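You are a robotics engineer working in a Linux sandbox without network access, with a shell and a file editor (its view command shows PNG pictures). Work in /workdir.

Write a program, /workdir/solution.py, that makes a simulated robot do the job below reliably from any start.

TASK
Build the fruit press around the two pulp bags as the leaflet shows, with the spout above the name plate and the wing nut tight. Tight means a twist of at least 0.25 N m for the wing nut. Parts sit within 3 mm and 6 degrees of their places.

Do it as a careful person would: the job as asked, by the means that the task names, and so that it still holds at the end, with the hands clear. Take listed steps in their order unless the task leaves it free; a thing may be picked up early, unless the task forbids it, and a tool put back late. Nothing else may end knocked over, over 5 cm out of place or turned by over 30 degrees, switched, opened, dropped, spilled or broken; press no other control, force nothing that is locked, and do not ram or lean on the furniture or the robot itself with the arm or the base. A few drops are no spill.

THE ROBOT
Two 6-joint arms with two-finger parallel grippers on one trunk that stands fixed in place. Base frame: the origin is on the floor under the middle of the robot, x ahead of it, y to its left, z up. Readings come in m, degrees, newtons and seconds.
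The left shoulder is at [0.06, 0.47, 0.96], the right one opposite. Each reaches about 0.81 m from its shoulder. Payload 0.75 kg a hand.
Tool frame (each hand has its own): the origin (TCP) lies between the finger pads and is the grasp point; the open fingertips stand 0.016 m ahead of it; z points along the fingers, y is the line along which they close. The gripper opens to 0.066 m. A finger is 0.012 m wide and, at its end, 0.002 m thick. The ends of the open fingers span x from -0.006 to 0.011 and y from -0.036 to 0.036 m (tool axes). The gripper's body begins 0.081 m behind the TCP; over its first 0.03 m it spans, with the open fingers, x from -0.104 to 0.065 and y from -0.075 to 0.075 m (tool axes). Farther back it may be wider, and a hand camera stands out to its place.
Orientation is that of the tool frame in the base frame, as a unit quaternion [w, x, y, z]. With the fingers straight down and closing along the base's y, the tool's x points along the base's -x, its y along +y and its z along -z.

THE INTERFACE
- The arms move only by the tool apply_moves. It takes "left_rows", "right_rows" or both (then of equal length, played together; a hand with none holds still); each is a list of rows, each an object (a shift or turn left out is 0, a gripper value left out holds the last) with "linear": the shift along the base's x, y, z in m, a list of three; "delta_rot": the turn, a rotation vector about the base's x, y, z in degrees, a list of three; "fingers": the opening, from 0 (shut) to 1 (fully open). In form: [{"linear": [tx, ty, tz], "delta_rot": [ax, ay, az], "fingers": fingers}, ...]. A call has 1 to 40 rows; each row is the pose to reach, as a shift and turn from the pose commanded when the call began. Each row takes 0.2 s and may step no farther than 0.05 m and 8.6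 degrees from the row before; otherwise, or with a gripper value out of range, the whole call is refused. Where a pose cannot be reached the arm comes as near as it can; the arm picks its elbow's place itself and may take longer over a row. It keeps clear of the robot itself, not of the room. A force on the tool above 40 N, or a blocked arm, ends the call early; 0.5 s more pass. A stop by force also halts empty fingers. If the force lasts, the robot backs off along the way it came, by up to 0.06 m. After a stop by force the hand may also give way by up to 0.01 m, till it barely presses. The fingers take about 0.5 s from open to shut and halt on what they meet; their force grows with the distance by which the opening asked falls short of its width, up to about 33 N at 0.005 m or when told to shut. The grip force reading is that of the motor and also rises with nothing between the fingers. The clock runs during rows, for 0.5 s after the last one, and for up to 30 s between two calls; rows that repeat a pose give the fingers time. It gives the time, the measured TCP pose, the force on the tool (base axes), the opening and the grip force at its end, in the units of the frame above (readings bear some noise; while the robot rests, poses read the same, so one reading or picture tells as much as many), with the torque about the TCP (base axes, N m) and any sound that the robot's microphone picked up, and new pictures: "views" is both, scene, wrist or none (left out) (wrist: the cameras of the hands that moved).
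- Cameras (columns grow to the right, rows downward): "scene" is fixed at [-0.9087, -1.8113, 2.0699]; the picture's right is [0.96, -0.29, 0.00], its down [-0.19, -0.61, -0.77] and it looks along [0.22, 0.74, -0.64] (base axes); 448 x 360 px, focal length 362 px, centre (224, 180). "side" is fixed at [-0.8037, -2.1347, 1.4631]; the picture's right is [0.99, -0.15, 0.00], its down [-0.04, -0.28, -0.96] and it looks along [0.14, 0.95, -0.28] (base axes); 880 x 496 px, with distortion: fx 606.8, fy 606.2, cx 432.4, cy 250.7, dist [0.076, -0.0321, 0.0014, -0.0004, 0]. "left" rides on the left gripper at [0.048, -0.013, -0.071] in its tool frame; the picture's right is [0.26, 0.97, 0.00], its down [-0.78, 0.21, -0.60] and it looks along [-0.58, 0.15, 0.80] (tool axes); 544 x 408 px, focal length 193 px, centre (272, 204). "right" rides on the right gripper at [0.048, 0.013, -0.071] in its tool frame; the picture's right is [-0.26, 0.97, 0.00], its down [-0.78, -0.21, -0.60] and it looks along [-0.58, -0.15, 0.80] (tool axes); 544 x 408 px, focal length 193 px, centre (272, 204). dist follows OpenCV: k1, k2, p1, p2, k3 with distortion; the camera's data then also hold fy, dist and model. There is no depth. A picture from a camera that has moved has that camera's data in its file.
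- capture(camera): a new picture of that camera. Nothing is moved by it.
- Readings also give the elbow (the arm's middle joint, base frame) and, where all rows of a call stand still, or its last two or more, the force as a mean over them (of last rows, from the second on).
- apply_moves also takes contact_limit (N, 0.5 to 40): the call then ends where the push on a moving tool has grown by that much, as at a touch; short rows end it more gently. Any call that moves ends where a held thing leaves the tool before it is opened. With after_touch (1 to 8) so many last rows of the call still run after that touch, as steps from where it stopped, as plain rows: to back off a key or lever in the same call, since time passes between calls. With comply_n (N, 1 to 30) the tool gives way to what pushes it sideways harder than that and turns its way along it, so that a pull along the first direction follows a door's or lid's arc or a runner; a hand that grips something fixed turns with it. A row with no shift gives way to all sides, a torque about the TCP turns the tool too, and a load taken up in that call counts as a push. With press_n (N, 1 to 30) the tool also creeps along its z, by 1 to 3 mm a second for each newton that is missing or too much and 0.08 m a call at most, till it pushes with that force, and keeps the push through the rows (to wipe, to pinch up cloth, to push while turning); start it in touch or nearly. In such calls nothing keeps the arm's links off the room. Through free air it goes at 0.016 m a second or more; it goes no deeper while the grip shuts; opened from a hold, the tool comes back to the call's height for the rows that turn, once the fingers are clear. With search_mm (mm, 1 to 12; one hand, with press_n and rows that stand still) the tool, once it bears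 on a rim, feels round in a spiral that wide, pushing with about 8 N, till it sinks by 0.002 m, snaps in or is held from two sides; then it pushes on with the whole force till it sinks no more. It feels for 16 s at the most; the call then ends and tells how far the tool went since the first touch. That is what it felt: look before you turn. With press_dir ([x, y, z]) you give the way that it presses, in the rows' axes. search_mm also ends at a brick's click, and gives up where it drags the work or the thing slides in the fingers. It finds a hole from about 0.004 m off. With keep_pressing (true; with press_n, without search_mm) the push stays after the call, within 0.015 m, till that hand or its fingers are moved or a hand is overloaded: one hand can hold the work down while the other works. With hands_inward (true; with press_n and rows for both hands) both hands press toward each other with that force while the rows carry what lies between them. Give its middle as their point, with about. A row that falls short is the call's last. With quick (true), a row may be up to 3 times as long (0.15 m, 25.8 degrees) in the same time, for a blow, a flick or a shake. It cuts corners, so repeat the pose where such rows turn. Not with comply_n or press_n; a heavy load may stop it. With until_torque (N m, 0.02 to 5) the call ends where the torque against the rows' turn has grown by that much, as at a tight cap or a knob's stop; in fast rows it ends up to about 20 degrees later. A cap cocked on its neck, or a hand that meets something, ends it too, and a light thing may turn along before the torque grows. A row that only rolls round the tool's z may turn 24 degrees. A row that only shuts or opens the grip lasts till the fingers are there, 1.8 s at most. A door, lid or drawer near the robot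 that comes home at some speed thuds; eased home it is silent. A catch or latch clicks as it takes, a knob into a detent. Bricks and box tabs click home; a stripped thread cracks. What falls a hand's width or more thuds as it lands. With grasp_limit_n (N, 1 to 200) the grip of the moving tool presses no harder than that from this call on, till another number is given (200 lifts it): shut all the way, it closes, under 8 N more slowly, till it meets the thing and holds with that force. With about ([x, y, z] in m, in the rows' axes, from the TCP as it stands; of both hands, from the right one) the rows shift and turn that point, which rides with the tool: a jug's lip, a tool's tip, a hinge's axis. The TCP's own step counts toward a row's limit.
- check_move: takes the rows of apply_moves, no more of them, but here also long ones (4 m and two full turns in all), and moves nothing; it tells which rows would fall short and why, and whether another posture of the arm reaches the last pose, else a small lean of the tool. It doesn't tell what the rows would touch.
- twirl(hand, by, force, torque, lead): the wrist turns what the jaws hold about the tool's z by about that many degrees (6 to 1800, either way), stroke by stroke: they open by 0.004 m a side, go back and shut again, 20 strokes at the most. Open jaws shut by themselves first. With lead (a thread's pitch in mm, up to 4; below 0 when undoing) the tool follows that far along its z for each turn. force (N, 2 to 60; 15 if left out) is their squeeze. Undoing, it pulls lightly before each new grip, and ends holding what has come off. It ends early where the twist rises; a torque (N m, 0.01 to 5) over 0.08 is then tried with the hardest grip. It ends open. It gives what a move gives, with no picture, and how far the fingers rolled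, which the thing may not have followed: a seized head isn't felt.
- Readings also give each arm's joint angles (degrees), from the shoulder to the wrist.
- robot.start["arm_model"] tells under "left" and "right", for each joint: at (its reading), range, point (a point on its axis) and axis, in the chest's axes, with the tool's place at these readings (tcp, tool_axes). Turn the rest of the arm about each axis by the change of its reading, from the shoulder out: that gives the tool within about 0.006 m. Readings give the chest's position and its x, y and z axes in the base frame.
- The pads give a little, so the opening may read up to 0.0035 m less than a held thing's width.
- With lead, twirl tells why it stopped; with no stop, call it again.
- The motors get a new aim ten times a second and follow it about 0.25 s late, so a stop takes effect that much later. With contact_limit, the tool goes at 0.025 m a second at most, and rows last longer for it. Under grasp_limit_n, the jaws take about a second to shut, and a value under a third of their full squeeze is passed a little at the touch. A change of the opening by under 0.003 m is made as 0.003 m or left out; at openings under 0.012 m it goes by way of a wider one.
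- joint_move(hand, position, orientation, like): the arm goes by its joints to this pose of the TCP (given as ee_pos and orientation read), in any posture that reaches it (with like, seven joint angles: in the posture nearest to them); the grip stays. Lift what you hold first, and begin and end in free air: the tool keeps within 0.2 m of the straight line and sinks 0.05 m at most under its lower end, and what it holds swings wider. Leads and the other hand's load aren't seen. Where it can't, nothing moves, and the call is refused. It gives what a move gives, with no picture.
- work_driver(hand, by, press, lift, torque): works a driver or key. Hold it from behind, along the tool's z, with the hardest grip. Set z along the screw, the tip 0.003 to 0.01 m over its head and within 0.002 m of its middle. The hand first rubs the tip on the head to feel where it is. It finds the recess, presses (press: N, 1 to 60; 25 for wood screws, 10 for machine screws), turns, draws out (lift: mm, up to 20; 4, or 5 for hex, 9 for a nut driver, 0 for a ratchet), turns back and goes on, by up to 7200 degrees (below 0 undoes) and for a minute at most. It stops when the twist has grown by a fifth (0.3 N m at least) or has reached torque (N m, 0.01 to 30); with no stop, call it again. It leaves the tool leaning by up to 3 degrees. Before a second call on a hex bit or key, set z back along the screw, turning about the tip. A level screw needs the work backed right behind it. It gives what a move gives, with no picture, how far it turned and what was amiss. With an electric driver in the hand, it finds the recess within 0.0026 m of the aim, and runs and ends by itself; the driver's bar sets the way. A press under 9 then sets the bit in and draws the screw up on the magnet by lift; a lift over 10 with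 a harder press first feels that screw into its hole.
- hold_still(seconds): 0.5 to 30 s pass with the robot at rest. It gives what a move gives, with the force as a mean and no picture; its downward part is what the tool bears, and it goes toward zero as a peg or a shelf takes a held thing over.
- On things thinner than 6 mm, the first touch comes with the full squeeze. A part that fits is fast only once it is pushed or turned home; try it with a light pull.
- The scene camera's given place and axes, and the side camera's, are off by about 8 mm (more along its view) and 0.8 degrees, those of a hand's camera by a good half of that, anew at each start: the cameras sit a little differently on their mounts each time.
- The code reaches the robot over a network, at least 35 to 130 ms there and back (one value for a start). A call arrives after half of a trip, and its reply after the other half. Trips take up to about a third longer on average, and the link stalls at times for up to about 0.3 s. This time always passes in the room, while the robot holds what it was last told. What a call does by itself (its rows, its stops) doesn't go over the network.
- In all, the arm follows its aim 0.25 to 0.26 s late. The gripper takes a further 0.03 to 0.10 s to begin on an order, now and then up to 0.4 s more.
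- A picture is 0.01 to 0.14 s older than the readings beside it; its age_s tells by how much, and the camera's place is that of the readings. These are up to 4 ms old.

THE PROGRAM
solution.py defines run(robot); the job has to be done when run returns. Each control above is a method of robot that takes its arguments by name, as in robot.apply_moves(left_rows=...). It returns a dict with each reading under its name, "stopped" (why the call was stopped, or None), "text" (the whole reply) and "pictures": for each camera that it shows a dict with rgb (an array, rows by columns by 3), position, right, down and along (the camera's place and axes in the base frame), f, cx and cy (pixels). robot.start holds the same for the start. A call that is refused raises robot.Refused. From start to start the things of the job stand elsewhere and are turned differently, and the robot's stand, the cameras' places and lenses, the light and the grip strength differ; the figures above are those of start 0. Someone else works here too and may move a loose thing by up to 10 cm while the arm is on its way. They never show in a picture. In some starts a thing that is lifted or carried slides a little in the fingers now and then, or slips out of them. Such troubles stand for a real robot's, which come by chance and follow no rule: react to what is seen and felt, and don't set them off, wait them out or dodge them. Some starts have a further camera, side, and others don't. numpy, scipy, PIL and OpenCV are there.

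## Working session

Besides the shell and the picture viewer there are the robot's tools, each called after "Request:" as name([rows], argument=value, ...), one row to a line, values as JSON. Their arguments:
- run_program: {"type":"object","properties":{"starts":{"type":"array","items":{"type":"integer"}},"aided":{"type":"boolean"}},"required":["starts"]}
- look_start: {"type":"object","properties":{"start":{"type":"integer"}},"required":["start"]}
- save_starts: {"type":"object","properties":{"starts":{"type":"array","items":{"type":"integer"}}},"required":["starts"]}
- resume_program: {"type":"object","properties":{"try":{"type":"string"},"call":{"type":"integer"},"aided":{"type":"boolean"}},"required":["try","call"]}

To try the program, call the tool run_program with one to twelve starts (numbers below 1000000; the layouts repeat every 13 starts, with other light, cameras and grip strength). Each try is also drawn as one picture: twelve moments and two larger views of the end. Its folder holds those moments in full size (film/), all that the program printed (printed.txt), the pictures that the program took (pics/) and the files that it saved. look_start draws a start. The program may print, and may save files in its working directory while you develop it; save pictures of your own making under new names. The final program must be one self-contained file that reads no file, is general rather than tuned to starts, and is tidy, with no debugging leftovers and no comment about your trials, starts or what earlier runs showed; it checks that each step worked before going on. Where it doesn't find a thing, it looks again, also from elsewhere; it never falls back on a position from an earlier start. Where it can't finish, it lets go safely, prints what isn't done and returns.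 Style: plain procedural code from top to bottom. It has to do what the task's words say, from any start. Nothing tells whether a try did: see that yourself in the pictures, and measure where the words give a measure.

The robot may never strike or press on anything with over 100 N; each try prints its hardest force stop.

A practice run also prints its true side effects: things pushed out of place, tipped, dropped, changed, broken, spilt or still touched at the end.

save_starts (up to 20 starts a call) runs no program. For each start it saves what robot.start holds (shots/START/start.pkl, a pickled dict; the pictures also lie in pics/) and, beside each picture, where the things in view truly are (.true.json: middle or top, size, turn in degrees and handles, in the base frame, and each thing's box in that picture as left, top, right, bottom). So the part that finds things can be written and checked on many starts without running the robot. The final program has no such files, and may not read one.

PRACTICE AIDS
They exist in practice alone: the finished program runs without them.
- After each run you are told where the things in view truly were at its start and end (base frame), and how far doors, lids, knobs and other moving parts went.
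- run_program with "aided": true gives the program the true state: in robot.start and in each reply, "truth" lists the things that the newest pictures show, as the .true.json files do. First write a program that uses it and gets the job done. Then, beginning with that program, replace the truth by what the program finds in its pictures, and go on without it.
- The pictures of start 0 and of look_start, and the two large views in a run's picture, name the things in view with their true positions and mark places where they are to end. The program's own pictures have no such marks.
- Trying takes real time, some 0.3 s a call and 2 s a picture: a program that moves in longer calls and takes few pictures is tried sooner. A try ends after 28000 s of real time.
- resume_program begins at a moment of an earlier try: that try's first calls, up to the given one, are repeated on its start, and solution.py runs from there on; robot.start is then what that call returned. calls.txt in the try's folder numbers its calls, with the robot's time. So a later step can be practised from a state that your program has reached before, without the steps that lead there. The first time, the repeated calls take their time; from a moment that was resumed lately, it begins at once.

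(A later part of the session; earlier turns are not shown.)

```bash
cd /workdir; cat src/i_hand.py src/g_plan.py
```

```text
# ---------------------------------------------------------------- handling

def choose_grip(hand, part, poses, goals):
    """The one of the loose parts at poses, turned to face the hand, and the grip, with its width and the jaws' opening,
    that suit there and, if they can, at a goal."""
    options, points, width = [], obstacles(built()), part["width"]
    grips = [(grip, width, max(-3, easiest(hand, goals, grip, width + 4, points, part["lift"])[0])) for grip in part["grips"]]
    grips += [(grip, width, -3) for grip, width in part.get("makeshifts", ())]
    for pose in poses:
        sides, points = [pose @ other for other in part["alike"]], obstacles(bodies(pose))
        for rank, (grip, width, at_goal) in enumerate(grips):
            for opening, drawback in ((min(OPEN, width + 2 * part["slack"]), 0.4 * rank), (width + 7, 6 + 0.4 * rank)):
                room, index = easiest(hand, sides, grip, opening, points, 40)
                ease = min(room, at_goal) + min(room, 3) - drawback - 0.004 * size(pose[:3, 3] - SHOULDER[hand])
                if room > -4:
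                    options.append((ease, pose, sides[index], grip, width, opening))
    if not options:
        forget(*poses)
        raise Mishap(f"there is no room to grip the {part['name']}")
    _, pose, side, *how = max(options, key=lambda option: option[0])
    pose[:] = side
    return pose, *how


def sight_load(view, needed=True):
    """Measures how the load sits in the fingers, where it may have slid. A bag's outline tells little of its tilt."""
    arm = STATE[view["hand"]]
    part, held = arm["load"]
    about, tight, loose = (held, [0.2, 0.2, 1.2], [0.2, 0.2, 8]) if part is BAG else (frame(TIP), [0.7, 1.2, 0.7], [1, 12, 1])
    sureness, pose = track(view, dict(part, turns=1), view["tool"] @ held, built(), view["tool"] @ about,
                           [1.2, 0.5, 1, *tight], [6, 0.5, 6, *loose])
    if sureness > 0.5:
        arm["load"] = part, inv(view["tool"]) @ pose
    elif needed:
        raise Mishap(f"the {part['name']} is not seen in the fingers")


def well_held(hand):
    """Whether the load is in a proper grip, and has not slid far from it."""
    (part, held), grip = STATE[hand]["load"], STATE[hand]["grip"]
    return any(grip is other for other in part["grips"]) and size(gap(inv(held) @ frame(TIP), grip @ frame(TIP))) < 9


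def close_on(hand, part, width):
    STATE[hand]["width"] = width
    if abs(fingers(hand, 0) + 1.5 - width) > 3.5:
        raise Mishap(f"the fingers missed the {part['name']}")


def clear_of_press(hand, pose, opening):
    """A pose drawn back, where need be, so that the fingers come down well clear of the press."""
    points = obstacles(built())
    poses = [pose] + [within_reach(hand, pose @ frame([0, 0, -back])) for back in (8, 16, 24)]
    return max(poses, key=lambda other: min(20, clearance(other, opening, points)))


def pick_up(hand, part, poses, goals):
    """Takes one of the loose parts at poses, if it can in a grip that will do at one of the goals."""
    expected, grip, width, opening = choose_grip(hand, part, poses, goals)
    hover = apply(expected, part["corners"])[:, 2].max() + 18 - apply(expected @ grip, TIP)[2]
    travel(hand, clear_of_press(hand, raised(expected @ grip, hover), opening), opening)
    pose = sight_loose(look(hand), part, [expected], 0.8)
    if pose is None or size(gap(pose @ grip, expected @ grip)) > 20:
        forget(*[other for other in known(part) if other is not pose and apart(other, expected) < 200])
        raise Mishap(f"the {part['name']} is not where it was")
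    forget(pose)
    settle(hand, raised(pose @ grip, hover - 10), 1.5)
    sink(hand, pose @ grip)
    close_on(hand, part, width)
    held = inv(tool_pose(hand)) @ pose
    STATE[hand].update(load=(part, frame([held[0, 3], inv(grip)[1, 3], held[2, 3]], inv(grip)[:3, :3])), grip=grip)
    move(hand, raised(aim(hand), 40), pace=6)
    sight_load(look(hand), well_held(hand))


def let_go(hand, slack):
    """Opens the jaws by slack on each side and draws them off. Gives the pose at which the load was left."""
    pose, STATE[hand]["load"] = tool_pose(hand) @ STATE[hand]["load"][1], None
    fingers(hand, STATE[hand]["width"] + 2 * slack)
    move(hand, *[within_reach(hand, raised(aim(hand) @ frame([0, 0, -back]), up)) for back, up in ((8, 0), (15, 22))], pace=5)
    return pose


def free_spots(hand):
    """Places near a hand, the one with most room around it first. The table ends on the right,
    and is trusted only as far as things have been seen on it."""
    points = obstacles(bodies())[:, :2]
    across = np.arange(-320, np.clip(STATE["table end"], -600, -360), -30) if hand == "right" else range(100, 340, 30)
    spots = [(x, y) for x in (270, 310, 350, 400, 450) for y in across]
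    spots.sort(key=lambda spot: -min(120, np.linalg.norm(points - spot, axis=1).min()))
    return [frame([*spot, TABLE]) for spot in spots]


def free_seat(hand, part, grip):
    """A pose on a free place of the table in which a part can be left and then be gripped better:
    upright if the present grip allows it, else lying."""
    def room(seat, better):
        now = easiest(hand, [seat], grip, OPEN, points, 40)[0]
        if now < 0:
            return now
        return np.clip(easiest(hand, [seat @ other for other in part["alike"][:4]], better, OPEN, points, 40)[0], 0, now)

    points, options = obstacles(bodies()), []
    for rest, better in zip(part["rests"][:2], part["grips"][:1] + [grip for grip, _ in part.get("makeshifts", ())]):
        for spot in free_spots(hand)[:25]:
            seats = [pose @ rest @ flip for pose in turned(spot, 18) for flip in part["alike"][:2]]
            options += [(room(seat, better), seat) for seat in seats]
            ease, seat = max(options, key=lambda option: option[0])
            if ease > 3:
                return seat
    return seat


def put_down(hand):
    """Leaves the load on a free place of the table. A pan that has swung in the fingers swings back as it comes down."""
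    arm = STATE[hand]
    part, held = arm["load"]
    grip = arm["grip"] if part is PAN else inv(held)
    seat = free_seat(hand, part, grip)
    travel(hand, raised(seat @ grip, TABLE + 20 - lowest_point(seat @ grip, arm["load"])))
    if part is PAN:
        arm["load"] = part, inv(grip)
    else:
        sight_load(look(hand), False)
    sink(hand, seat @ inv(arm["load"][1]))
    STATE["brought"] = False
    STATE["loose"].append((part, let_go(hand, part["slack"])))


# ---------------------------------------------------------------- drawing the base near

WORKPLACE = frame([330, -118, TABLE], rz(166.5))      # here the right hand reaches all round the press from above


def base_within(shift, angle):
    return apart(STATE["press"], WORKPLACE) < shift and abs(gap(STATE["press"], WORKPLACE)[5]) < angle


def margins(way, things):
    """How far the edge of the base stays from things at each pose of its way."""
    points = obstacles(things)
    return np.array([np.abs(apply(inv(base), points)[:, :2]).max(1).min() - 80 for base in way])


def base_way():
    """Poses of the base some 22 mm apart: straight toward the robot till it is past the rack and the pan, then to the workplace.
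    The arm cannot push it across its reach, and can turn it only while it slides."""
    def cost(way):
        along, across, _ = np.abs([gap(b, a)[:3] @ rz(heading("right", a[:3, 3])) for a, b in zip(way, way[1:])]).T
        return (across - along).clip(0).sum() + sum((32 - margins(way, [thing])).clip(0).sum() for thing in large)

    start, large = STATE["press"], [thing for thing in STATE["loose"] if thing[0] is RACK or thing[0] is PAN]
    twist, ways = gap(WORKPLACE, start)[5], []
    for ahead in np.linspace(0, gap(WORKPLACE, start)[0], 7) if apart(start, WORKPLACE) > 3 * abs(twist) else [45]:
        corners = np.array([start[:3, 3], start[:3, 3] + [ahead, 0, 0], WORKPLACE[:3, 3]])
        ends = np.r_[0, np.cumsum(np.linalg.norm(np.diff(corners, axis=0), axis=1))]
        ways.append([frame([np.interp(s, ends, c) for c in corners.T], rz(yaw(start) + twist * min(1, 1.4 * s / ends[2])))
                     for s in np.linspace(0, ends[2], int(ends[2] / 22) + 2)])
    return min(ways, key=cost)


def drawn_back(pose):
    return raised(pose @ frame([0, 0, -25]), 15)


def base_grip(hand, way):
    """The hand's poses along the next stage of a way. The square key turns the base, but holds only where a jaw pushes it;
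    where there is no room for that, the spindle is gripped."""
    points = [obstacles(STATE["loose"] + [(BASE, base)]) for base in way]
    for grips, count, squareness in ((BASE["grips"], 7, 0.6), (BASE["spindle_grips"], 3, 0)):
        for grip in grips:
            poses = []
            for base, near in zip(way[:count], points):
                step = gap(base, way[len(poses) - 1])[:3] * bool(poses)
                room, before = [easiest(hand, [base], tool, BASE["opening"], near, 10)[0] for tool in (grip, drawn_back(grip))]
                if room < 0.5 or before < 2 or abs(step @ (base @ grip)[:3, 1]) < squareness * size(step):
                    break
                poses.append(base @ grip)
            if len(poses) >= min(3, len(way)):
                note("GRIP", "sk"[count > 3] + str(int(bearing(grip[:3, 2]) % 360 + .5)), len(poses))
                return poses
    raise Mishap("the base cannot be gripped")


def haul(hand, pose):
    """Moves the tool toward a pose against the friction of the base. The soft waist needs a lead,
    and fingers that push outward need a lift or they dig in."""
    outward = rz(heading(hand, pose[:3, 3]))
    along = (gap(pose, tool_pose(hand))[:3] @ outward)[0]
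    q = motor_angles(hand, shifted(pose, outward @ [np.clip(along, -33, 25) - along, 0, np.clip(0.6 * along, 0, 11)]))
    most, waist = min(6, np.degrees(55 / size(pose[:2, 3] - SHOULDER[hand][:2]))), STATE[hand]["angles"][0]
    q[0] = waist + np.clip(4 * (q[0] - waist), -most, most)
    move(hand, true_pose(hand, q), pace=10, free=False)


def draw_base(hand):
    """Slides the base, which is too heavy to lift, a stage toward the workplace."""
    poses = base_grip(hand, base_way())
    grip = inv(STATE["press"]) @ poses[0]
    travel(hand, drawn_back(poses[0]), BASE["opening"])
    sight_press(look(hand))
    settle(hand, drawn_back(STATE["press"] @ grip), 2)
    sink(hand, STATE["press"] @ grip)
    if fingers(hand, 0) < 4:
        raise Mishap("the fingers missed the base")
    for pose in poses[1:] + [shifted(poses[-1], 0.5 * gap(poses[-1], poses[-2])[:3])]:
        haul(hand, pose)
    move(hand, tool_pose(hand), pace=10, free=False)
    base = tool_pose(hand) @ inv(grip)
    STATE["press"] = frame([*base[:2, 3], TABLE], rz(yaw(base)))
    fingers(hand, BASE["opening"])
    move(hand, drawn_back(aim(hand)), pace=8)
    find_press(hand)


def bring_base_near():
    """Takes stock of the parts, clears the small ones out of the way and draws the base to the workplace."""
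    if STATE["right"]["load"]:
        put_down("right")
    for hand, wanted in (("left", (PAN, BAG, BAG, HOOP)), ("right", (SPACER, SPACER, WASHER, NUT, PLATE, STAVE))):
        use(hand)
        search(hand, *wanted)
    STATE.setdefault("table end", obstacles(bodies())[:, 1].min())
    for _ in range(10):
        if base_within(22, 6.5):
            return
        for part, pose in list(STATE["loose"]):
            if any(part is small for small in (PLATE, SPACER, WASHER, NUT)) and margins(base_way(), [(part, pose)]).min() < 30:
                pick_up("right", part, [pose], turned(free_spots("right")[0]))
                put_down("right")
        draw_base("right")
        note("BASE", gap(STATE["press"], WORKPLACE))
    if not base_within(30, 9):
        raise Mishap("the base does not come to the workplace")


# ---------------------------------------------------------------- room to move

HAND_BODY = shape("gripper", solids=GRIPPER)
HAND_FINGER = shape("finger", solids=FINGER)
STAND_FRONT, STAND_TOP = 175.0, 835.0       # the robot's own stand


def built():
    return [(part, STATE["press"] @ place) for part, place in STATE["built"]]


def bodies(but=None):
    """All things known, or all but the loose one at a pose."""
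    return built() + [(part, pose) for part, pose in STATE["loose"] if pose is not but]


def obstacles(things):
    return np.vstack([apply(pose, part["cloud"]) for part, pose in things])


def distance(solids, points):
    return min((points @ planes[:, :3].T + planes[:, 3]).max(1).min(initial=40) for planes in solids)


def clearance(pose, opening, points, load=None):
    """How far the gripper and its load are from the table, the stand and the points. Fingers may come nearer."""
    local = apply(inv(pose), points)
    local = local[(np.abs(local + [0, 0, 60]) < [170, 130, 210]).all(1)]
    beside = distance(HAND_FINGER["solids"], np.c_[local[:, 0], np.abs(local[:, 1]) - opening / 2, local[:, 2]])
    body = apply(pose, HAND_BODY["corners"])
    corners = np.vstack([body, apply(pose, np.vstack(jaws(opening)))])
    gaps = [distance(HAND_BODY["solids"], local), beside + 8, max(2.5, 5 * beside + 2),
            body[:, 2].min() - TABLE - 8, (corners[:, ::2] - [STAND_FRONT, STAND_TOP]).max(1).min()]
    if load:
        part, held = load
        low, high, local = part["corners"].min(0), part["corners"].max(0), apply(inv(held), local)
        gaps.append(np.maximum(low - local, local - high).max(1).min(initial=40))
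    return min(gaps)


def lowest_point(pose, load):
    points = [TIP] if not load else np.vstack([TIP, apply(load[1], load[0]["corners"])])
    return apply(pose, points)[:, 2].min()


def travel(hand, goal, opening=None):
    """Goes up, across and down to a pose, on the lowest way that is clear."""
    if size(gap(goal, aim(hand)) * [1, 1, 0, 1, 1, 1]) < 20:
        move(hand, goal, pace=10, opening=opening)
        return
    arm, points, ways = STATE[hand], obstacles(bodies()), []
    for height in TABLE + np.arange(105, 260, 25):
        vias = [within_reach(hand, raised(pose, max(0, height - lowest_point(pose, arm["load"])))) for pose in (aim(hand), goal)]
        room = min(clearance(true_pose(hand, q), OPEN, points, arm["load"]) for q in route(hand, *vias, 20))
        ways.append((room, vias))
        if room > 18:
            break
    vias = max(ways, key=lambda way: way[0])[1]
    if size(gap(vias[0], aim(hand))) > 2:
        move(hand, vias[0], pace=20)
    for pose in (vias[1], goal):
        move(hand, pose, pace=20 if arm["load"] else 30, opening=opening)


def easiest(hand, poses, grip, opening, points, lift):
    """Of several poses of a part, the one where a grip has most room, also when lifted. Gives the room and the index."""
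    rooms = []
    for pose in poses:
        tool = pose @ grip
        joints = min(leeway(hand, tool), leeway(hand, raised(tool, lift)))
        free = clearance(tool, opening, points) - 5 if joints > -5 else 0
        strain = np.abs(motor_angles(hand, tool)) @ [0, 0, 0, 0.01, 0, 0.003]
        rooms.append(min(joints, free, 8) + 0.03 * min(joints, free, 25) - strain)
    return max(rooms), int(np.argmax(rooms))
```

```bash
cd /workdir; cat src/h_find.py src/d_parts.py; head -c 3000 dev/dry.py
```

```text
# ---------------------------------------------------------------- finding things

def grip_at(point, toward, lean):
    """The tool's pose on a part with the fingertips at a point. A lean below 0 has the camera on top."""
    axes = leaning(toward + 180 * (lean < 0), lean)
    return frame(point - axes @ TIP, axes)


def tipped(part, vector, height=None):
    """A part turned about its middle, which may also be set at another height."""
    centre = middle(part, frame())
    return frame([0, 0, height or centre[2]], turn(vector)) @ frame(-centre)


# merit: the least merit of a true sighting.  rests, leanings: the ways a part lies on the table, and against other things.
# alike: the poses in which it is the same.  similar: those in which it only looks so.  rocks: the tilt from which it settles.
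# width, slack: the gap of the jaws on it, and their room on each side when open.  lift: how far it must go straight up.
# grips: the tool's poses on it, the best first.  makeshifts: grips, with their widths, that only serve to set it up
# for a proper one; the first stands it up.
ON_END, ROUND = tipped(BAG, [0, 90, 0]), turned(frame())
BASE.update(opening=33,
            grips=[grip_at(rz(toward) @ [13, 0, 37.5], toward, lean) for lean in (53, -50) for toward in (270, 180)],
            spindle_grips=[grip_at(rz(toward) @ [20, 0, 58], toward, 56) for toward in (255, 240, 215, 190, 170)])
PAN.update(merit=0.38, rests=[frame()], alike=[frame()], width=5, slack=7, lift=180,
           grips=[grip_at([0, 20 * side, 19.3], -90 * side, lean) for lean in (-38, -45, 38, 45, 22) for side in (-1, 1)],
           makeshifts=[(grip_at(rz(angle) @ [75, 0, 11], angle + toward, 42), 4)
                       for angle in (45, 90, 135, 225, 270, 315) for toward in (-90, 90)])
BAG.update(merit=0.28, rests=[frame([0, 0, 2]), tipped(BAG, [90, 0, 0], 17)], width=29, slack=9, lift=40, rocks=15,
           leanings=[tipped(BAG, [angle, 0, 0], height) for angle, height in ((65, 25), (75, 68), (15, 75))],
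           alike=[frame()] + [tipped(BAG, 180 * axis) for axis in np.eye(3)],
           grips=[grip_at([-13, 0, 30], 0, lean) for lean in (-43, -52, 25, 40, 47, 55)],
           makeshifts=[(grip_at([0, 3, 24], 90, lean), 56) for lean in (50, -45, 58)]
           + [(grip_at([-13, 0, 30], skew, lean), 30) for lean in (-43, 47) for skew in (-16, 16)]
           + [(ON_END @ grip_at([0, 3, 24], 90, lean), 54) for lean in (-45, 50, -65, 90)])
STAVE.update(merit=0.4, width=30, slack=7, lift=75,
             rests=[frame(), tipped(STAVE, [90, 0, 0], 5), frame([0, 0, 6]), tipped(STAVE, [0, 90, 0], 15)],
             leanings=[tipped(STAVE, [angle, 0, 0], height) for angle, height in ((90, 35), (68, 22), (40, 45), (75, 65), (20, 75))],
             alike=[frame()] + [tipped(STAVE, 180 * axis) for axis in np.eye(3)],
             grips=[grip_at([0, -1.5, 73], 90, lean) for lean in (20, 12, 28, 36)],
             makeshifts=[(grip_at([0, 1.5, 60], 90, lean), 30) for lean in (-55, 57, -45, -68, 68)]
             + [(grip_at([3, 0, 60], 0, lean), 10) for lean in (-50, 53, -65)])
HOOP.update(merit=0.36, rests=[frame()], alike=ROUND, width=15, slack=7, lift=110,
            grips=[grip_at([52.9, 0, 9], toward, lean) for lean in (20, 30, 40) for toward in (-90, 90)])
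PLATE.update(merit=0.42, rests=[frame()], alike=ROUND, width=34, slack=9, lift=110,
             grips=[grip_at([0, 0, 18], 0, lean) for lean in (0, 12, 24, 36)])
SPACER.update(merit=0.45, rests=[frame()], alike=ROUND, width=48, slack=8, lift=80,
              grips=[grip_at([0, 0, 6], 0, lean) for lean in (0, 12, 24, 36)])
WASHER.update(merit=0.42, rests=[frame()], alike=ROUND, width=38, slack=8, lift=45,
              grips=[grip_at([0, 0, 1.5 + lean / 15], 0, lean) for lean in (0, 12, 24, 36)])
NUT.update(merit=0.3, alike=turned(frame(), 2), similar=[frame(), tipped(NUT, [180, 0, 0])], width=24, slack=8, lift=35, rocks=25,
           rests=[frame(), tipped(NUT, [90, 0, 0], 12), tipped(NUT, [136, 0, 0], 12.3), tipped(NUT, [180, 0, 0])],
           grips=[grip_at([-TIP[0], 0, 5], 0, lean) for lean in (0, 20, 45)],
           makeshifts=[(grip_at([0, 7.5, 11], 90, lean), 56) for lean in (47, -45)]
           + [(grip_at([0, 4, 21], 90, lean), 56) for lean in (135, -135)])
FULL_RACK.update(merit=0.5)
KIT = [PAN, BAG, BAG, *[STAVE] * 8, HOOP, PLATE, SPACER, SPACER, WASHER, NUT]


def known(part):
    return [pose for other, pose in STATE["loose"] if other is part]


def forget(*poses):
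    STATE["loose"] = [thing for thing in STATE["loose"] if all(thing[1] is not pose for pose in poses)]


def clashes(part, pose):
    """Whether a part at a pose would lie within a thing that is known."""
    centre = middle(part, pose)
    core = np.vstack([centre, *[centre + 0.5 * (apply(pose, points) - centre) for points, _ in part["spots"]]])
    return any(size(centre - middle(other, place)) < 10 or distance(other["solids"], apply(inv(place), core)) < -1
               for other, place in bodies())


def close_view(hand, place):
    """Looks at a place from near by."""
    stances = [leaning(0, lean) for lean in (0, -25, 15, 30, 45)]
    stances = [frame(-axes @ (mount(hand)[:3, 3] + [-17, 0, 170]), axes) for axes in stances]
    sides, points = turned(frame(place), 12), obstacles(bodies())
    options = [(*easiest(hand, sides, stance, OPEN, points, 0), stance) for stance in stances]
    _, index, stance = max(options, key=lambda option: min(option[0], 6))
    travel(hand, within_reach(hand, sides[index] @ stance), OPEN)
    return look(hand)


def levelled(part, pose):
    """A pose that is nearly level, made quite so."""
    axis = max(np.vstack([pose[:3, :3].T, -pose[:3, :3].T]), key=lambda axis: axis[2])
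    spin, centre = np.degrees(np.cross(axis, [0, 0, 1])), middle(part, pose)
    return frame(centre, turn(spin)) @ frame(-centre) @ pose if size(spin) < part.get("rocks", 5) else pose


def sight_loose(view, part, guesses, least):
    """Measures a loose part anew near the poses that it may have; it most likely rests level. Gives its pose,
    or None if it is not there. A bag's outline tells little of its tilt."""
    forget(*guesses)
    spin, lean, sightings = 1 if part["turns"] else 0.01, 0.3 if part is BAG else 10, []
    for guess in [guess @ other for guess in guesses for other in part.get("similar", [frame()])]:
        sureness, pose = track(view, part, levelled(part, guess), bodies(), frame(middle(part, guess)),
                               [3, 3, 1, 0.3, 0.3, 3 * spin], [4, 4, 5, lean, lean, 8 * spin])
        pose = levelled(part, pose)
        oddness = abs(middle(part, pose) - middle(part, guess))[2] + 5 * (np.abs(pose[2, :3]).max() < 0.999)
        sightings.append((sureness * (1 - 0.03 * oddness), sureness, pose))
    _, sureness, pose = max(sightings, key=lambda sighting: sighting[0])
    if sureness < least:
        return None
    STATE["loose"].append((part, pose))
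    return pose


def sight_rack(view):
    """Takes note of the rack and the staves in it. A first fit may be off by one slot."""
    for found in detect(view, FULL_RACK, frame([0, 0, TABLE]), 2, built())[:1]:
        poses = [found["pose"] @ frame([shift, 0, 0]) for shift in (-52, 0, 52)]
        found = best_of(fit(view, FULL_RACK, pose, spread(pose, [2, 2, 0.7, 0.3, 0.3, 1]), built(), 500) for pose in poses)
        if found["merit"] > FULL_RACK["merit"] and in_sight(view, FULL_RACK, found["pose"]) > 0.9:
            STATE["loose"] += [(RACK, found["pose"])] + [(STAVE, found["pose"] @ slot) for slot in RACK_SLOTS]


def finds(view, part, fallen):
    """How surely and where a view shows further parts of a kind, the surest first."""
    for other, pose in bodies():     # convex things that are known get a tint that nothing has
        if len(other["solids"]) == 1 and other is not RACK:
            cv2.fillConvexPoly(view["tints"], outline(view, apply(pose, other["corners"])), (-1, -1, 0))
    ways = [(rest, 0.4) for rest in part["rests"]] + [(rest, 6) for rest in part.get("leanings", ())]
    sightings = []
    for rest, level in ways if fallen else ways[:1]:
        for found in detect(view, part, raised(rest, TABLE), 4, built(), level):
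            if abs(middle(part, found["pose"])[2] - middle(part, rest)[2] - TABLE) < 22:
                sightings.append(((1 - 0.03 * level) * found["merit"] / part["merit"], found["pose"]))
    return sorted(sightings, key=lambda sighting: -sighting[0])


def inspect(view, part, pose):
    """Takes note of a part that a close view shows near a pose, in whichever way it lies there."""
    guesses = [pose] + [other for _, other in finds(view, part, True) if size(middle(part, other) - middle(part, pose)) < 25][:3]
    sight_loose(view, part, guesses + [guess @ ON_END for guess in guesses if part is BAG and abs(guess[2, 1]) > 0.7], 1)


def search(hand, *wanted, thorough=False):
    """Looks over the table till the wanted parts are known. A thorough search begins where something went wrong,
    also looks for fallen parts and for staves without their rack, and looks closely at each find."""
    def missing(part):
        return len(known(part)) < sum(other is part for other in wanted)

    for place in STATE[hand]["troubles"] * thorough + LOOKOUTS[hand]:
        if not any(map(missing, wanted)):
            return
        view = view_from_above(hand, np.array(place))
        if missing(STAVE) and not thorough:
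            sight_rack(view)
        for part in {part["name"]: part for part in wanted if missing(part) and (thorough or part is not STAVE)}.values():
            for sureness, pose in finds(view, part, thorough):
                if not missing(part) or sureness < 0.8 or clashes(part, pose) or apart(pose, frame(SHOULDER[hand])) > 780:
                    continue
                if sureness > 1.4 and not thorough:
                    STATE["loose"].append((part, pose))
                else:
                    inspect(close_view(hand, middle(part, pose)), part, pose)


def whole_press():
    """What is built so far as one part, with the edges of its firm pieces."""
    edges = [placed(part["edges"], place) for part, place in STATE["built"] if part is BASE or part is PAN or part is HOOP]
    staves = [(apply(place, STAVE["corners"]), ANY) for part, place in STATE["built"] if part is STAVE]
    return dict(BASE, edges=np.vstack(edges), lumps=BASE["lumps"] + staves * (len(staves) == 8),
                solids=[planes @ inv(place) for part, place in STATE["built"] for planes in part["solids"]],
                spots=[(apply(place, points), tint) for part, place in STATE["built"][:2] for points, tint in part["spots"]])


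def sight_press(view):
    """Measures the place of the press anew."""
    load, press = STATE[view["hand"]]["load"], STATE["press"]
    found = fit(view, dict(whole_press(), spots=()), press, spread(press, [3, 3, 0.7, 0.2, 0.2, 2]),
                [(load[0], view["tool"] @ load[1])] if load else [])
    if found["sharpness"] < 0.36:
        raise Mishap("the press is not where it was")
    STATE["press"] = frame(found["pose"][:3, 3], rz(yaw(found["pose"])))


def find_press(hand):
    """Looks for the press again from above."""
    for place in [STATE["press"][:2, 3], *LOOKOUTS[hand]]:
        view, press = view_from_above(hand, np.array(place)), whole_press()
        found = fit(view, press, STATE["press"], spread(STATE["press"], [5, 5, 2, 0.5, 0.5, 7]))
        if found["sharpness"] < 0.6:
            others = detect(view, dict(press, turns=4), frame([0, 0, TABLE]), 2)
            found = best_of([found] + [other for other in others if other["merit"] > 0.3], "sharpness")
        if found["sharpness"] > 0.42:
            before = yaw(STATE["press"])
            STATE["press"] = frame([*found["pose"][:2, 3], TABLE], rz(before + wrap(yaw(found["pose"]) - before, 90)))
            return
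    raise RuntimeError("the press is not to be found")


def find_base():
    """Calibrates both arms, which also measures the base, and tells by the views on which side its name plate is."""
    def yellowness(pose):
        points, total = apply(pose, NAME_PLATE), 0
        for view in map(orient, views):
            at = cells(view, project(view, points))
            total += tint_map(view, YELLOW)[at][~view["blind"][at] & ~hidden(points, view["camera"][:3, 3], [(BASE, pose)])].sum()
        return total

    views = calibrate("left") + calibrate("right")
    if "base" not in STATE["marks"]:
        raise Mishap("the base is not to be seen")
    STATE.update(press=max(turned(mark_pose(STATE["marks"]["base"]), 4), key=yellowness), built=[(BASE, frame())])


# ---------------------------------------------------------------- the parts

# Tints are log red/green, log green/blue and log brightness against the table, then the width of each.
RED = (1.0, 0.1, -0.75, 0.4, 0.2, 0.9)
DARK_RED = (1.3, 0.14, -1.6, 0.5, 0.2, 1.0)
IRON = (0.0, -0.02, -0.8, 0.07, 0.08, 0.45)
STEEL = (0.02, 0.0, 0.0, 0.08, 0.08, 0.8)
YELLOW = (0.2, 0.6, -0.2, 0.2, 0.45, 0.9)
PULP = (0.09, 0.37, 0.1, 0.1, 0.28, 0.6)
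BEECH = (0.22, 0.34, -0.1, 0.12, 0.18, 0.7)
OAK = (0.31, 0.36, -0.4, 0.13, 0.17, 0.6)
WALNUT = (0.3, 0.24, -0.77, 0.13, 0.13, 0.55)
BRASS = (0.24, 1.0, -0.65, 0.18, 0.5, 1.0)
SHADE = (0.0, 0.0, -1.2, 0.15, 0.15, 0.8)

DECK, SPINDLE_TOP = 32.0, 202.0             # heights on the base
FLOOR, SLOT_FLOOR, SLOT_RADIUS = 16.0, 4.0, 48.6    # measures of the pan

SPINDLE = np.vstack([drum(5.6, 48, 197, count=16), dots(4, SPINDLE_TOP, 16)])
BASE = shape("base", turns=2, lumps=[(box(-80, 80, -80, 80, 12, DECK, 2.5), ANY), (SPINDLE, ANY)],
             edges=[oblong(-8, 8, -8, 8, 48)], solids=[box(-8, 8, -8, 8, DECK, 48)],
             spots=[(np.vstack([dots(95, DECK, 4), dots(68, DECK)]), IRON)])
NAME_PLATE = line((80.2, -44, 21.5), (80.2, 44, 21.5), step=5)[:, :3]

SLOT_EDGES = np.vstack([oblong(43.6, 54.65, -15.55, 15.55, FLOOR, 1, BRIGHT),
                        line((58, -15.5, FLOOR), (58, 15.5, FLOOR), (-1, 0, 0), BRIGHT)])
PAN = shape(
    "pan", turns=8,
    edges=[placed(SLOT_EDGES, frame(axes=rz(45 * k))) for k in range(8)]
    + [oblong(-8.5, 8.5, -8.5, 8.5, FLOOR, 1, BRIGHT), circle(75, 21, -1, ANY, 90, 8), circle(72.45, 21, 1, BRIGHT, 90, 8),
       circle(75, 0, -1, WARM, 60, 10), oblong(-2.5, 2.5, 9.6, 39.7, 25.6), oblong(-2.5, 2.5, -39.7, -9.6, 25.6),
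       line((76, 10.6, 12), (98, 10.6, 12), (0, -1, 0), WARM, 0.8), line((76, -10.6, 12), (98, -10.6, 12), (0, 1, 0), WARM, 0.8)],
    solids=[drum(75, 0, 4), drum(57, 0, FLOOR, count=16), box(-2.5, 2.5, 9.6, 39.7, 0, 25.6), box(-2.5, 2.5, -39.7, -9.6, 0, 25.6)]
    + ring(72, 75, 0, 19.8),
    spots=[(dots(30, FLOOR), RED), (dots(66, 18), DARK_RED)])


def pillow():
    directions = np.vstack([dots(np.cos(a), np.sin(a), 24) for a in np.radians(np.arange(-82.5, 90, 15))])
    return directions / np.linalg.norm(directions, 3.7, axis=1)[:, None] * [29.5, 14.7, 27.3] + [0, 0, 27.5]


BAG = shape("pulp bag", turns=2, lumps=[(pillow(), GOLDEN)],
            spots=[(np.array([(x, y, z) for x in (-19, -7, 7, 19) for y, z in ((-8, 47), (8, 47), (0, 12.0))]), PULP)])

STAVE = shape("stave", turns=2, lumps=[(box(-15, 15, -5, 5, 0, 85, 0.8), GOLDEN)],
              edges=[oblong(-14.6, 14.6, -4.6, 4.6, 84.7)]
              + [line((-14, y, 0.6), (14, y, 0.6), (0, 0, 1), ANY, 1) for y in (-4.9, 4.9)],
              spots=[(np.array([(x, 0, z) for x in (-10, 0, 10) for z in (10, 30, 50, 70, 82)]), BEECH)])

RACK_SLOTS = [frame([x, y, 6]) for y in (-28, 28) for x in (-78, -26, 26, 78)]
RACK = shape("rack", turns=2, lumps=[(box(-102, 102, -40, 40, 0, 26), ANY)])
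FULL_RACK = shape("rack of staves", turns=2, lumps=RACK["lumps"] + [(apply(slot, STAVE["corners"]), GOLDEN) for slot in RACK_SLOTS],
                  spots=[(np.array([apply(slot, [x, 0, 85]) for slot in RACK_SLOTS for x in (-8, 8)]), BEECH)])

HOOP = shape("hoop", edges=[circle(60.3, 16, count=72), circle(46, 16, count=60), circle(60.2, 0, count=60)],
             solids=ring(45.5, 60.3, 13.5, 16) + ring(57, 60.3, 0, 16), spots=[(dots(53, 16), STEEL)])

PLATE = shape("pressing plate", lumps=[(drum(42, 0, 12, 0.8), ANY)], solids=[drum(16.8, 0, 30)],
              edges=[bore(30), circle(16.8, 29.8, count=36)], spots=[(dots(33, 12), OAK), (dots(12, 30, 4), OAK)])

SPACER = shape("spacer", lumps=[(drum(24, 0, 18, 0.8), ANY)], edges=[bore(18), circle(23.6, 17.6, count=36)],
               spots=[(dots(17, 18), WALNUT)])

WASHER = shape("washer", solids=[drum(19, 0, 8, 0.5)], edges=[bore(8), circle(18.9, 7.7, count=30)],
               spots=[(dots(12, 8), STEEL), (dots(2.5, 8, 5), SHADE)])

WING = np.array([(x, y, z) for x, z in ((11, 4), (28, 11), (28, 27), (21, 29), (11, 19.5)) for y in (-2.6, 2.6)])
NUT = shape("wing nut", turns=2, lumps=[(drum(12, 0, 20, 0.6), WARM), (WING, WARM), (WING * [-1, 1, 1], WARM)],
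            edges=[bore(20), bore(2.4)],
            spots=[(np.vstack([dots(9.5, 16, 4), [(x, 0, abs(x)) for x in (-23, -17, 17, 23)]]), BRASS)])

# The gripper in the tool frame: the middle between the fingertips, the pieces of a finger, and the body.
TIP = np.array([3.5, 0, 16])
FINGER = [np.array([(x, depth, z) for x, z, depths in rims for depth in depths], float) for rims in (
    [(8.7, 16, (0, 1.8)), (-1.1, 16, (0, 1.8)), (19, -36, (5.15, 25)), (-19.7, -36, (5.15, 25))],
    [(19, -36, (5, 27)), (25, -42, (6, 28)), (27, -49, (7, 28)), (25, -55, (7, 28)), (19, -58, (8, 28)),
     (-25, -58, (8, 28)), (-25, -51, (7, 28)), (-20, -36, (5, 27))],
    [(x, z, (8, 28)) for x in (-22, 19) for z in (-58, -81)])]
GRIPPER = [box(-17, 22, -75, 75, -108, -81), box(40, 66, -24, 24, -92, -66), box(22, 66, -24, 24, -125, -85),
           box(-104, -17, -28, 28, -145, -103), box(-35, 35, -35, 35, -235, -105)]


def jaws(opening):
    """The convex pieces of both fingers, the tips first."""
    return [(corners + [0, opening / 2, 0]) * [1, side, 1] for corners in FINGER for side in (-1, 1)]

"""dry.py layouts...: plans the whole job without the simulator"""
from off import *
import off,json,traceback
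N={'press base':BASE,'juice pan':PAN,'pulp bag':BAG,'basket stave':STAVE,'basket hoop':HOOP,'pressing plate':PLATE,'spacer block':SPACER,'thrust washer':WASHER,'wing nut':NUT}
def layout(s):
    seen={}
    for f in glob.glob(f'/workdir/shots/{s}/pics/*.true.json'):
        d=json.load(open(f));d=d if isinstance(d,list) else next(v for v in d.values() if isinstance(v,list))
        for t in d:
            if t['name'] in N: seen[(t['name'],tuple(t['centre']))]=t
    out=[]
    for t in seen.values():
        p=N[t['name']];X=frame([*(1000*np.array(t['centre'][:2])),1000*t['foot_top_z'][0]],rz(t['yaw']-90*(p is BASE or p is PAN)))
        out.append((p,X@frame([-11.5,0,0]) if p is PAN else X))
    st=[X for p,X in out if p is STAVE];out.append((RACK,frame([*np.mean([X[:2,3] for X in st],0),TABLE],st[0][:3,:3])))
    for p,xy in ((WASHER,(400,-400)),(NUT,(440,-470))):
        if not any(q is p for q,_ in out): out.append((p,frame([*xy,TABLE],rz(20))))
    return out
M={}
def fsend(hand,path,opening=None,gain=0,**o):
    arm=STATE[hand];f=sys._getframe(1);who=[]
    while f: who.append(f.f_code.co_name);f=f.f_back
    Q=np.array(path);M['rows']=M.get('rows',0)+len(path)+2.5
    M['lim']=min(M.get('lim',99),(Q-[-175,-104,2,-175,-105,-175]).min(),([175,70,178,175,126,175]-Q).min())
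    M['sing']=min(M.get('sing',99),Q[:,4].min())
    P=[links(hand,q)[0] for q in path]
    M['step']=max([M.get('step',0)]+[size(gap(a,b)[3:]) for a,b in zip(P,P[1:])])
    if opening is not None: arm["opening"]=max(opening,M.get("w",12)-1.5)
    if 'travel' in who or 'park' in who or 'view_from_above' in who:
        pts=obstacles(bodies());M['clear']=min([M.get('clear',99)]+[clearance(p,arm['opening'],pts) for p in P[::2]])
    if M.get('clear',99)<M.get('c0',4): M['c0']=M['clear'];print('(',who[1:4],M['clear'].round(1),min(bodies(),key=lambda b:min(clearance(p,arm['opening'],obstacles([b])) for p in P))[0]['name'],np.argmin([clearance(p,arm['opening'],pts) for p in P]),len(P),end=') ')
    if who[1]=='haul': path[-1]=path[-1].copy();path[-1][0]=arm['angles'][0]+(path[-1][0]-arm['angles'][0])/4
    arm['aim']=arm['angles']=path[-1];STATE['reply']={'stopped':None,'time':0};return True
_c=off.close_on
def fclose(hand,part,w): M["w"]=w;_c(hand,part,w)
off.close_on=fclose;off.send=fsend;off.look=lambda h:{"hand":h,"tool":tool_pose(h),"camera":tool_pose(h)@mount(h)}
off.sight_press=lambda *a:None
off.fit=off.refine=lambda v,p,g,*a,**k:{'pose':g.copy(),'merit':.8,'sharpness':.8,'evidence':9}
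def fnote(*a):
    if a[0]=='room':
        if 'room' in M: print('regrip',len(STATE['built']),round(M['room'],1),end=' ')
        M['room']=a[1]
    if a[0]=='GRIP': print(f'{a[1]}x{a[2]-1}',end=' ')
    if a[0]=='MISHAP':
        fr=[f for f,_ in traceback.walk_tb(sys.exc_info()[2])];l=fr[-1].f_locals
        print('!!',a[1],[f.f_code.co_name for f in fr[-4:-1]],*([motor_angles(
```

```bash
cd /workdir; for i in $(seq 1 55); do pgrep -f dry.py >/dev/null || break; sleep 10; done; cat /tmp/a /tmp/b | cut -c1-260; pgrep -f dry.py; head -c 1500 solution.py; grep -n "note\b\|open(\|pickle\|truth" solution.py
```

```text
0: @sp270,-320 @sp270,-470 s255x2 k270x3 k180x6 k180x2 p2/47 p2/47 room 2.2 pulp bag; clear 11.3 pan; lim 5.9 stave; sing 20.8 stave; step 7.0 stave; t 1398
1: @sp270,-320 @sp270,-470 s255x2 k270x6 k270x4 p0/47 p2/47 room 2.6 stave; clear 10.1 stave; lim 5.9 stave; sing 19.6 pulp bag; step 7.0 stave; t 1373
2: @sp270,-320 s255x2 k270x6 s215x2 k180x2 p1/47 p11/48 @pu270,100 p0/47 regrip 3 0.8 room 2.6 stave; clear 11.3 base; lim 5.9 stave; sing 18.0 stave; step 6.9 pulp bag; t 1422
3: @sp270,-320 s240x2 k270x6 k270x2 k180x4 p1/47 p9/48 @pu270,130 p1/47 regrip 3 1.7 room 2.6 stave; clear 11.3 pan; lim 5.9 pulp bag; sing 15.9 stave; step 6.9 pulp bag; t 1428
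4: @sp270,-320 s255x2 k270x6 k270x2 p0/47 p3/47 room 2.6 stave; clear 5.4 base; lim 5.9 stave; sing 17.0 pulp bag; step 7.0 stave; t 1338
5: @sp270,-320 @sp270,-470 k270x6 k270x4 p0/47 p0/47 room 2.6 stave; clear 11.3 pan; lim 5.9 stave; sing 19.0 pulp bag; step 7.0 stave; t 1347
6: @sp270,-320 s255x2 k270x6 k270x3 p0/47 p1/47 room 2.6 stave; clear 9.5 stave; lim 5.9 stave; sing 16.5 stave; step 7.0 pulp bag; t 1337
7: @sp270,-320 k270x6 k270x2 p0/47 p0/47 room 2.6 stave; clear 10.7 stave; lim 5.9 stave; sing 18.4 stave; step 6.7 stave; t 1296
8: @sp270,-320 s255x2 k270x6 p0/47 p2/47 room 2.6 stave; clear 11.3 pan; lim 5.9 stave; sing 20.1 stave; step 6.9 hoop; t 1280
9: @sp270,-320 @sp270,-470 k270x6 k270x5 p2/47 p2/47 room 2.6 stave; clear 7.2 base; lim 5.0 base; sing 16.3 stave; step 6.9 stave; t 1321
10: @sp270,-470 k270x6 k270x2 p0/47 p0/47 room 2.6 stave; clear 11.3 pan; lim 5.9 stave; sing 17.8 pulp bag; step 6.9 hoop; t 1302
11: @sp270,-320 s215x2 s255x2 k270x6 s215x2 s215x2 p1/47 p1/47 room 2.6 stave; clear 12.8 base; lim 3.2 pan; sing 16.0 base; step 6.7 pulp bag; t 1438
12: @sp270,-320 k270x6 k270x2 p2/47 p2/47 room 2.6 stave; clear 10.0 stave; lim 5.9 stave; sing 19.5 stave; step 6.6 stave; t 1275
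"""Builds the fruit press. Lengths are in mm, angles in degrees, poses are 4 x 4 matrices."""
import cv2
import numpy as np
from scipy.optimize import least_squares
from scipy.spatial import ConvexHull
from scipy.spatial.transform import Rotation

TABLE = 750.0
HANDS = ("left", "right")
STATE = {}


class Mishap(Exception):
    """Something did not go as meant; the step can be tried again."""


# ---------------------------------------------------------------- geometry

def turn(vector):
    return cv2.Rodrigues(np.radians(np.asarray(vector, float)))[0]


def rz(angle):
    return turn([0, 0, angle])


def ry(angle):
    return turn([0, angle, 0])


def frame(place=(0, 0, 0), axes=np.eye(3)):
    pose = np.eye(4)
    pose[:3, :3], pose[:3, 3] = axes, place
    return pose


def inv(pose):
    return frame(-pose[:3, :3].T @ pose[:3, 3], pose[:3, :3].T)


def apply(pose, points):
    return np.asarray(points) @ pose[:3, :3].T + pose[:3, 3]


def shifted(pose, shift):
    return frame(pose[:3, 3] + shift, pose[:3, :3])


def raised(pose, height):
    return shifted(pose, [0, 0, height])


def turned(pose, count=24):
    """A pose with its turns about its own z."""
    return [pose @ frame(axes=rz(360 * k / count)) for k in range(count)]


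def nudge(pose, step):
    return frame(pose[:3, 3] + step[:3], turn(step[3:]) @ pose[:3, :3])


def gap(pose, other):
    """The shift and turn that lead from other to pose."""
    spin = Rotation.from_matrix(pose[:3, :3] @ other[:3, :3].T).as1104:    """Takes note of the rack and the staves in it. A first fit may be off by one slot."""
1127:    """Takes note of a part that a close view shows near a pose, in whichever way it lies there."""
```

```bash
cd /workdir; cp solution.py /tmp/final_054.py; rm -rf /tmp/src_054; cp -r src /tmp/src_054; md5sum solution.py
```

```text
0996d4f94f0a0ccd691f7a5f7d430a83  solution.py
```

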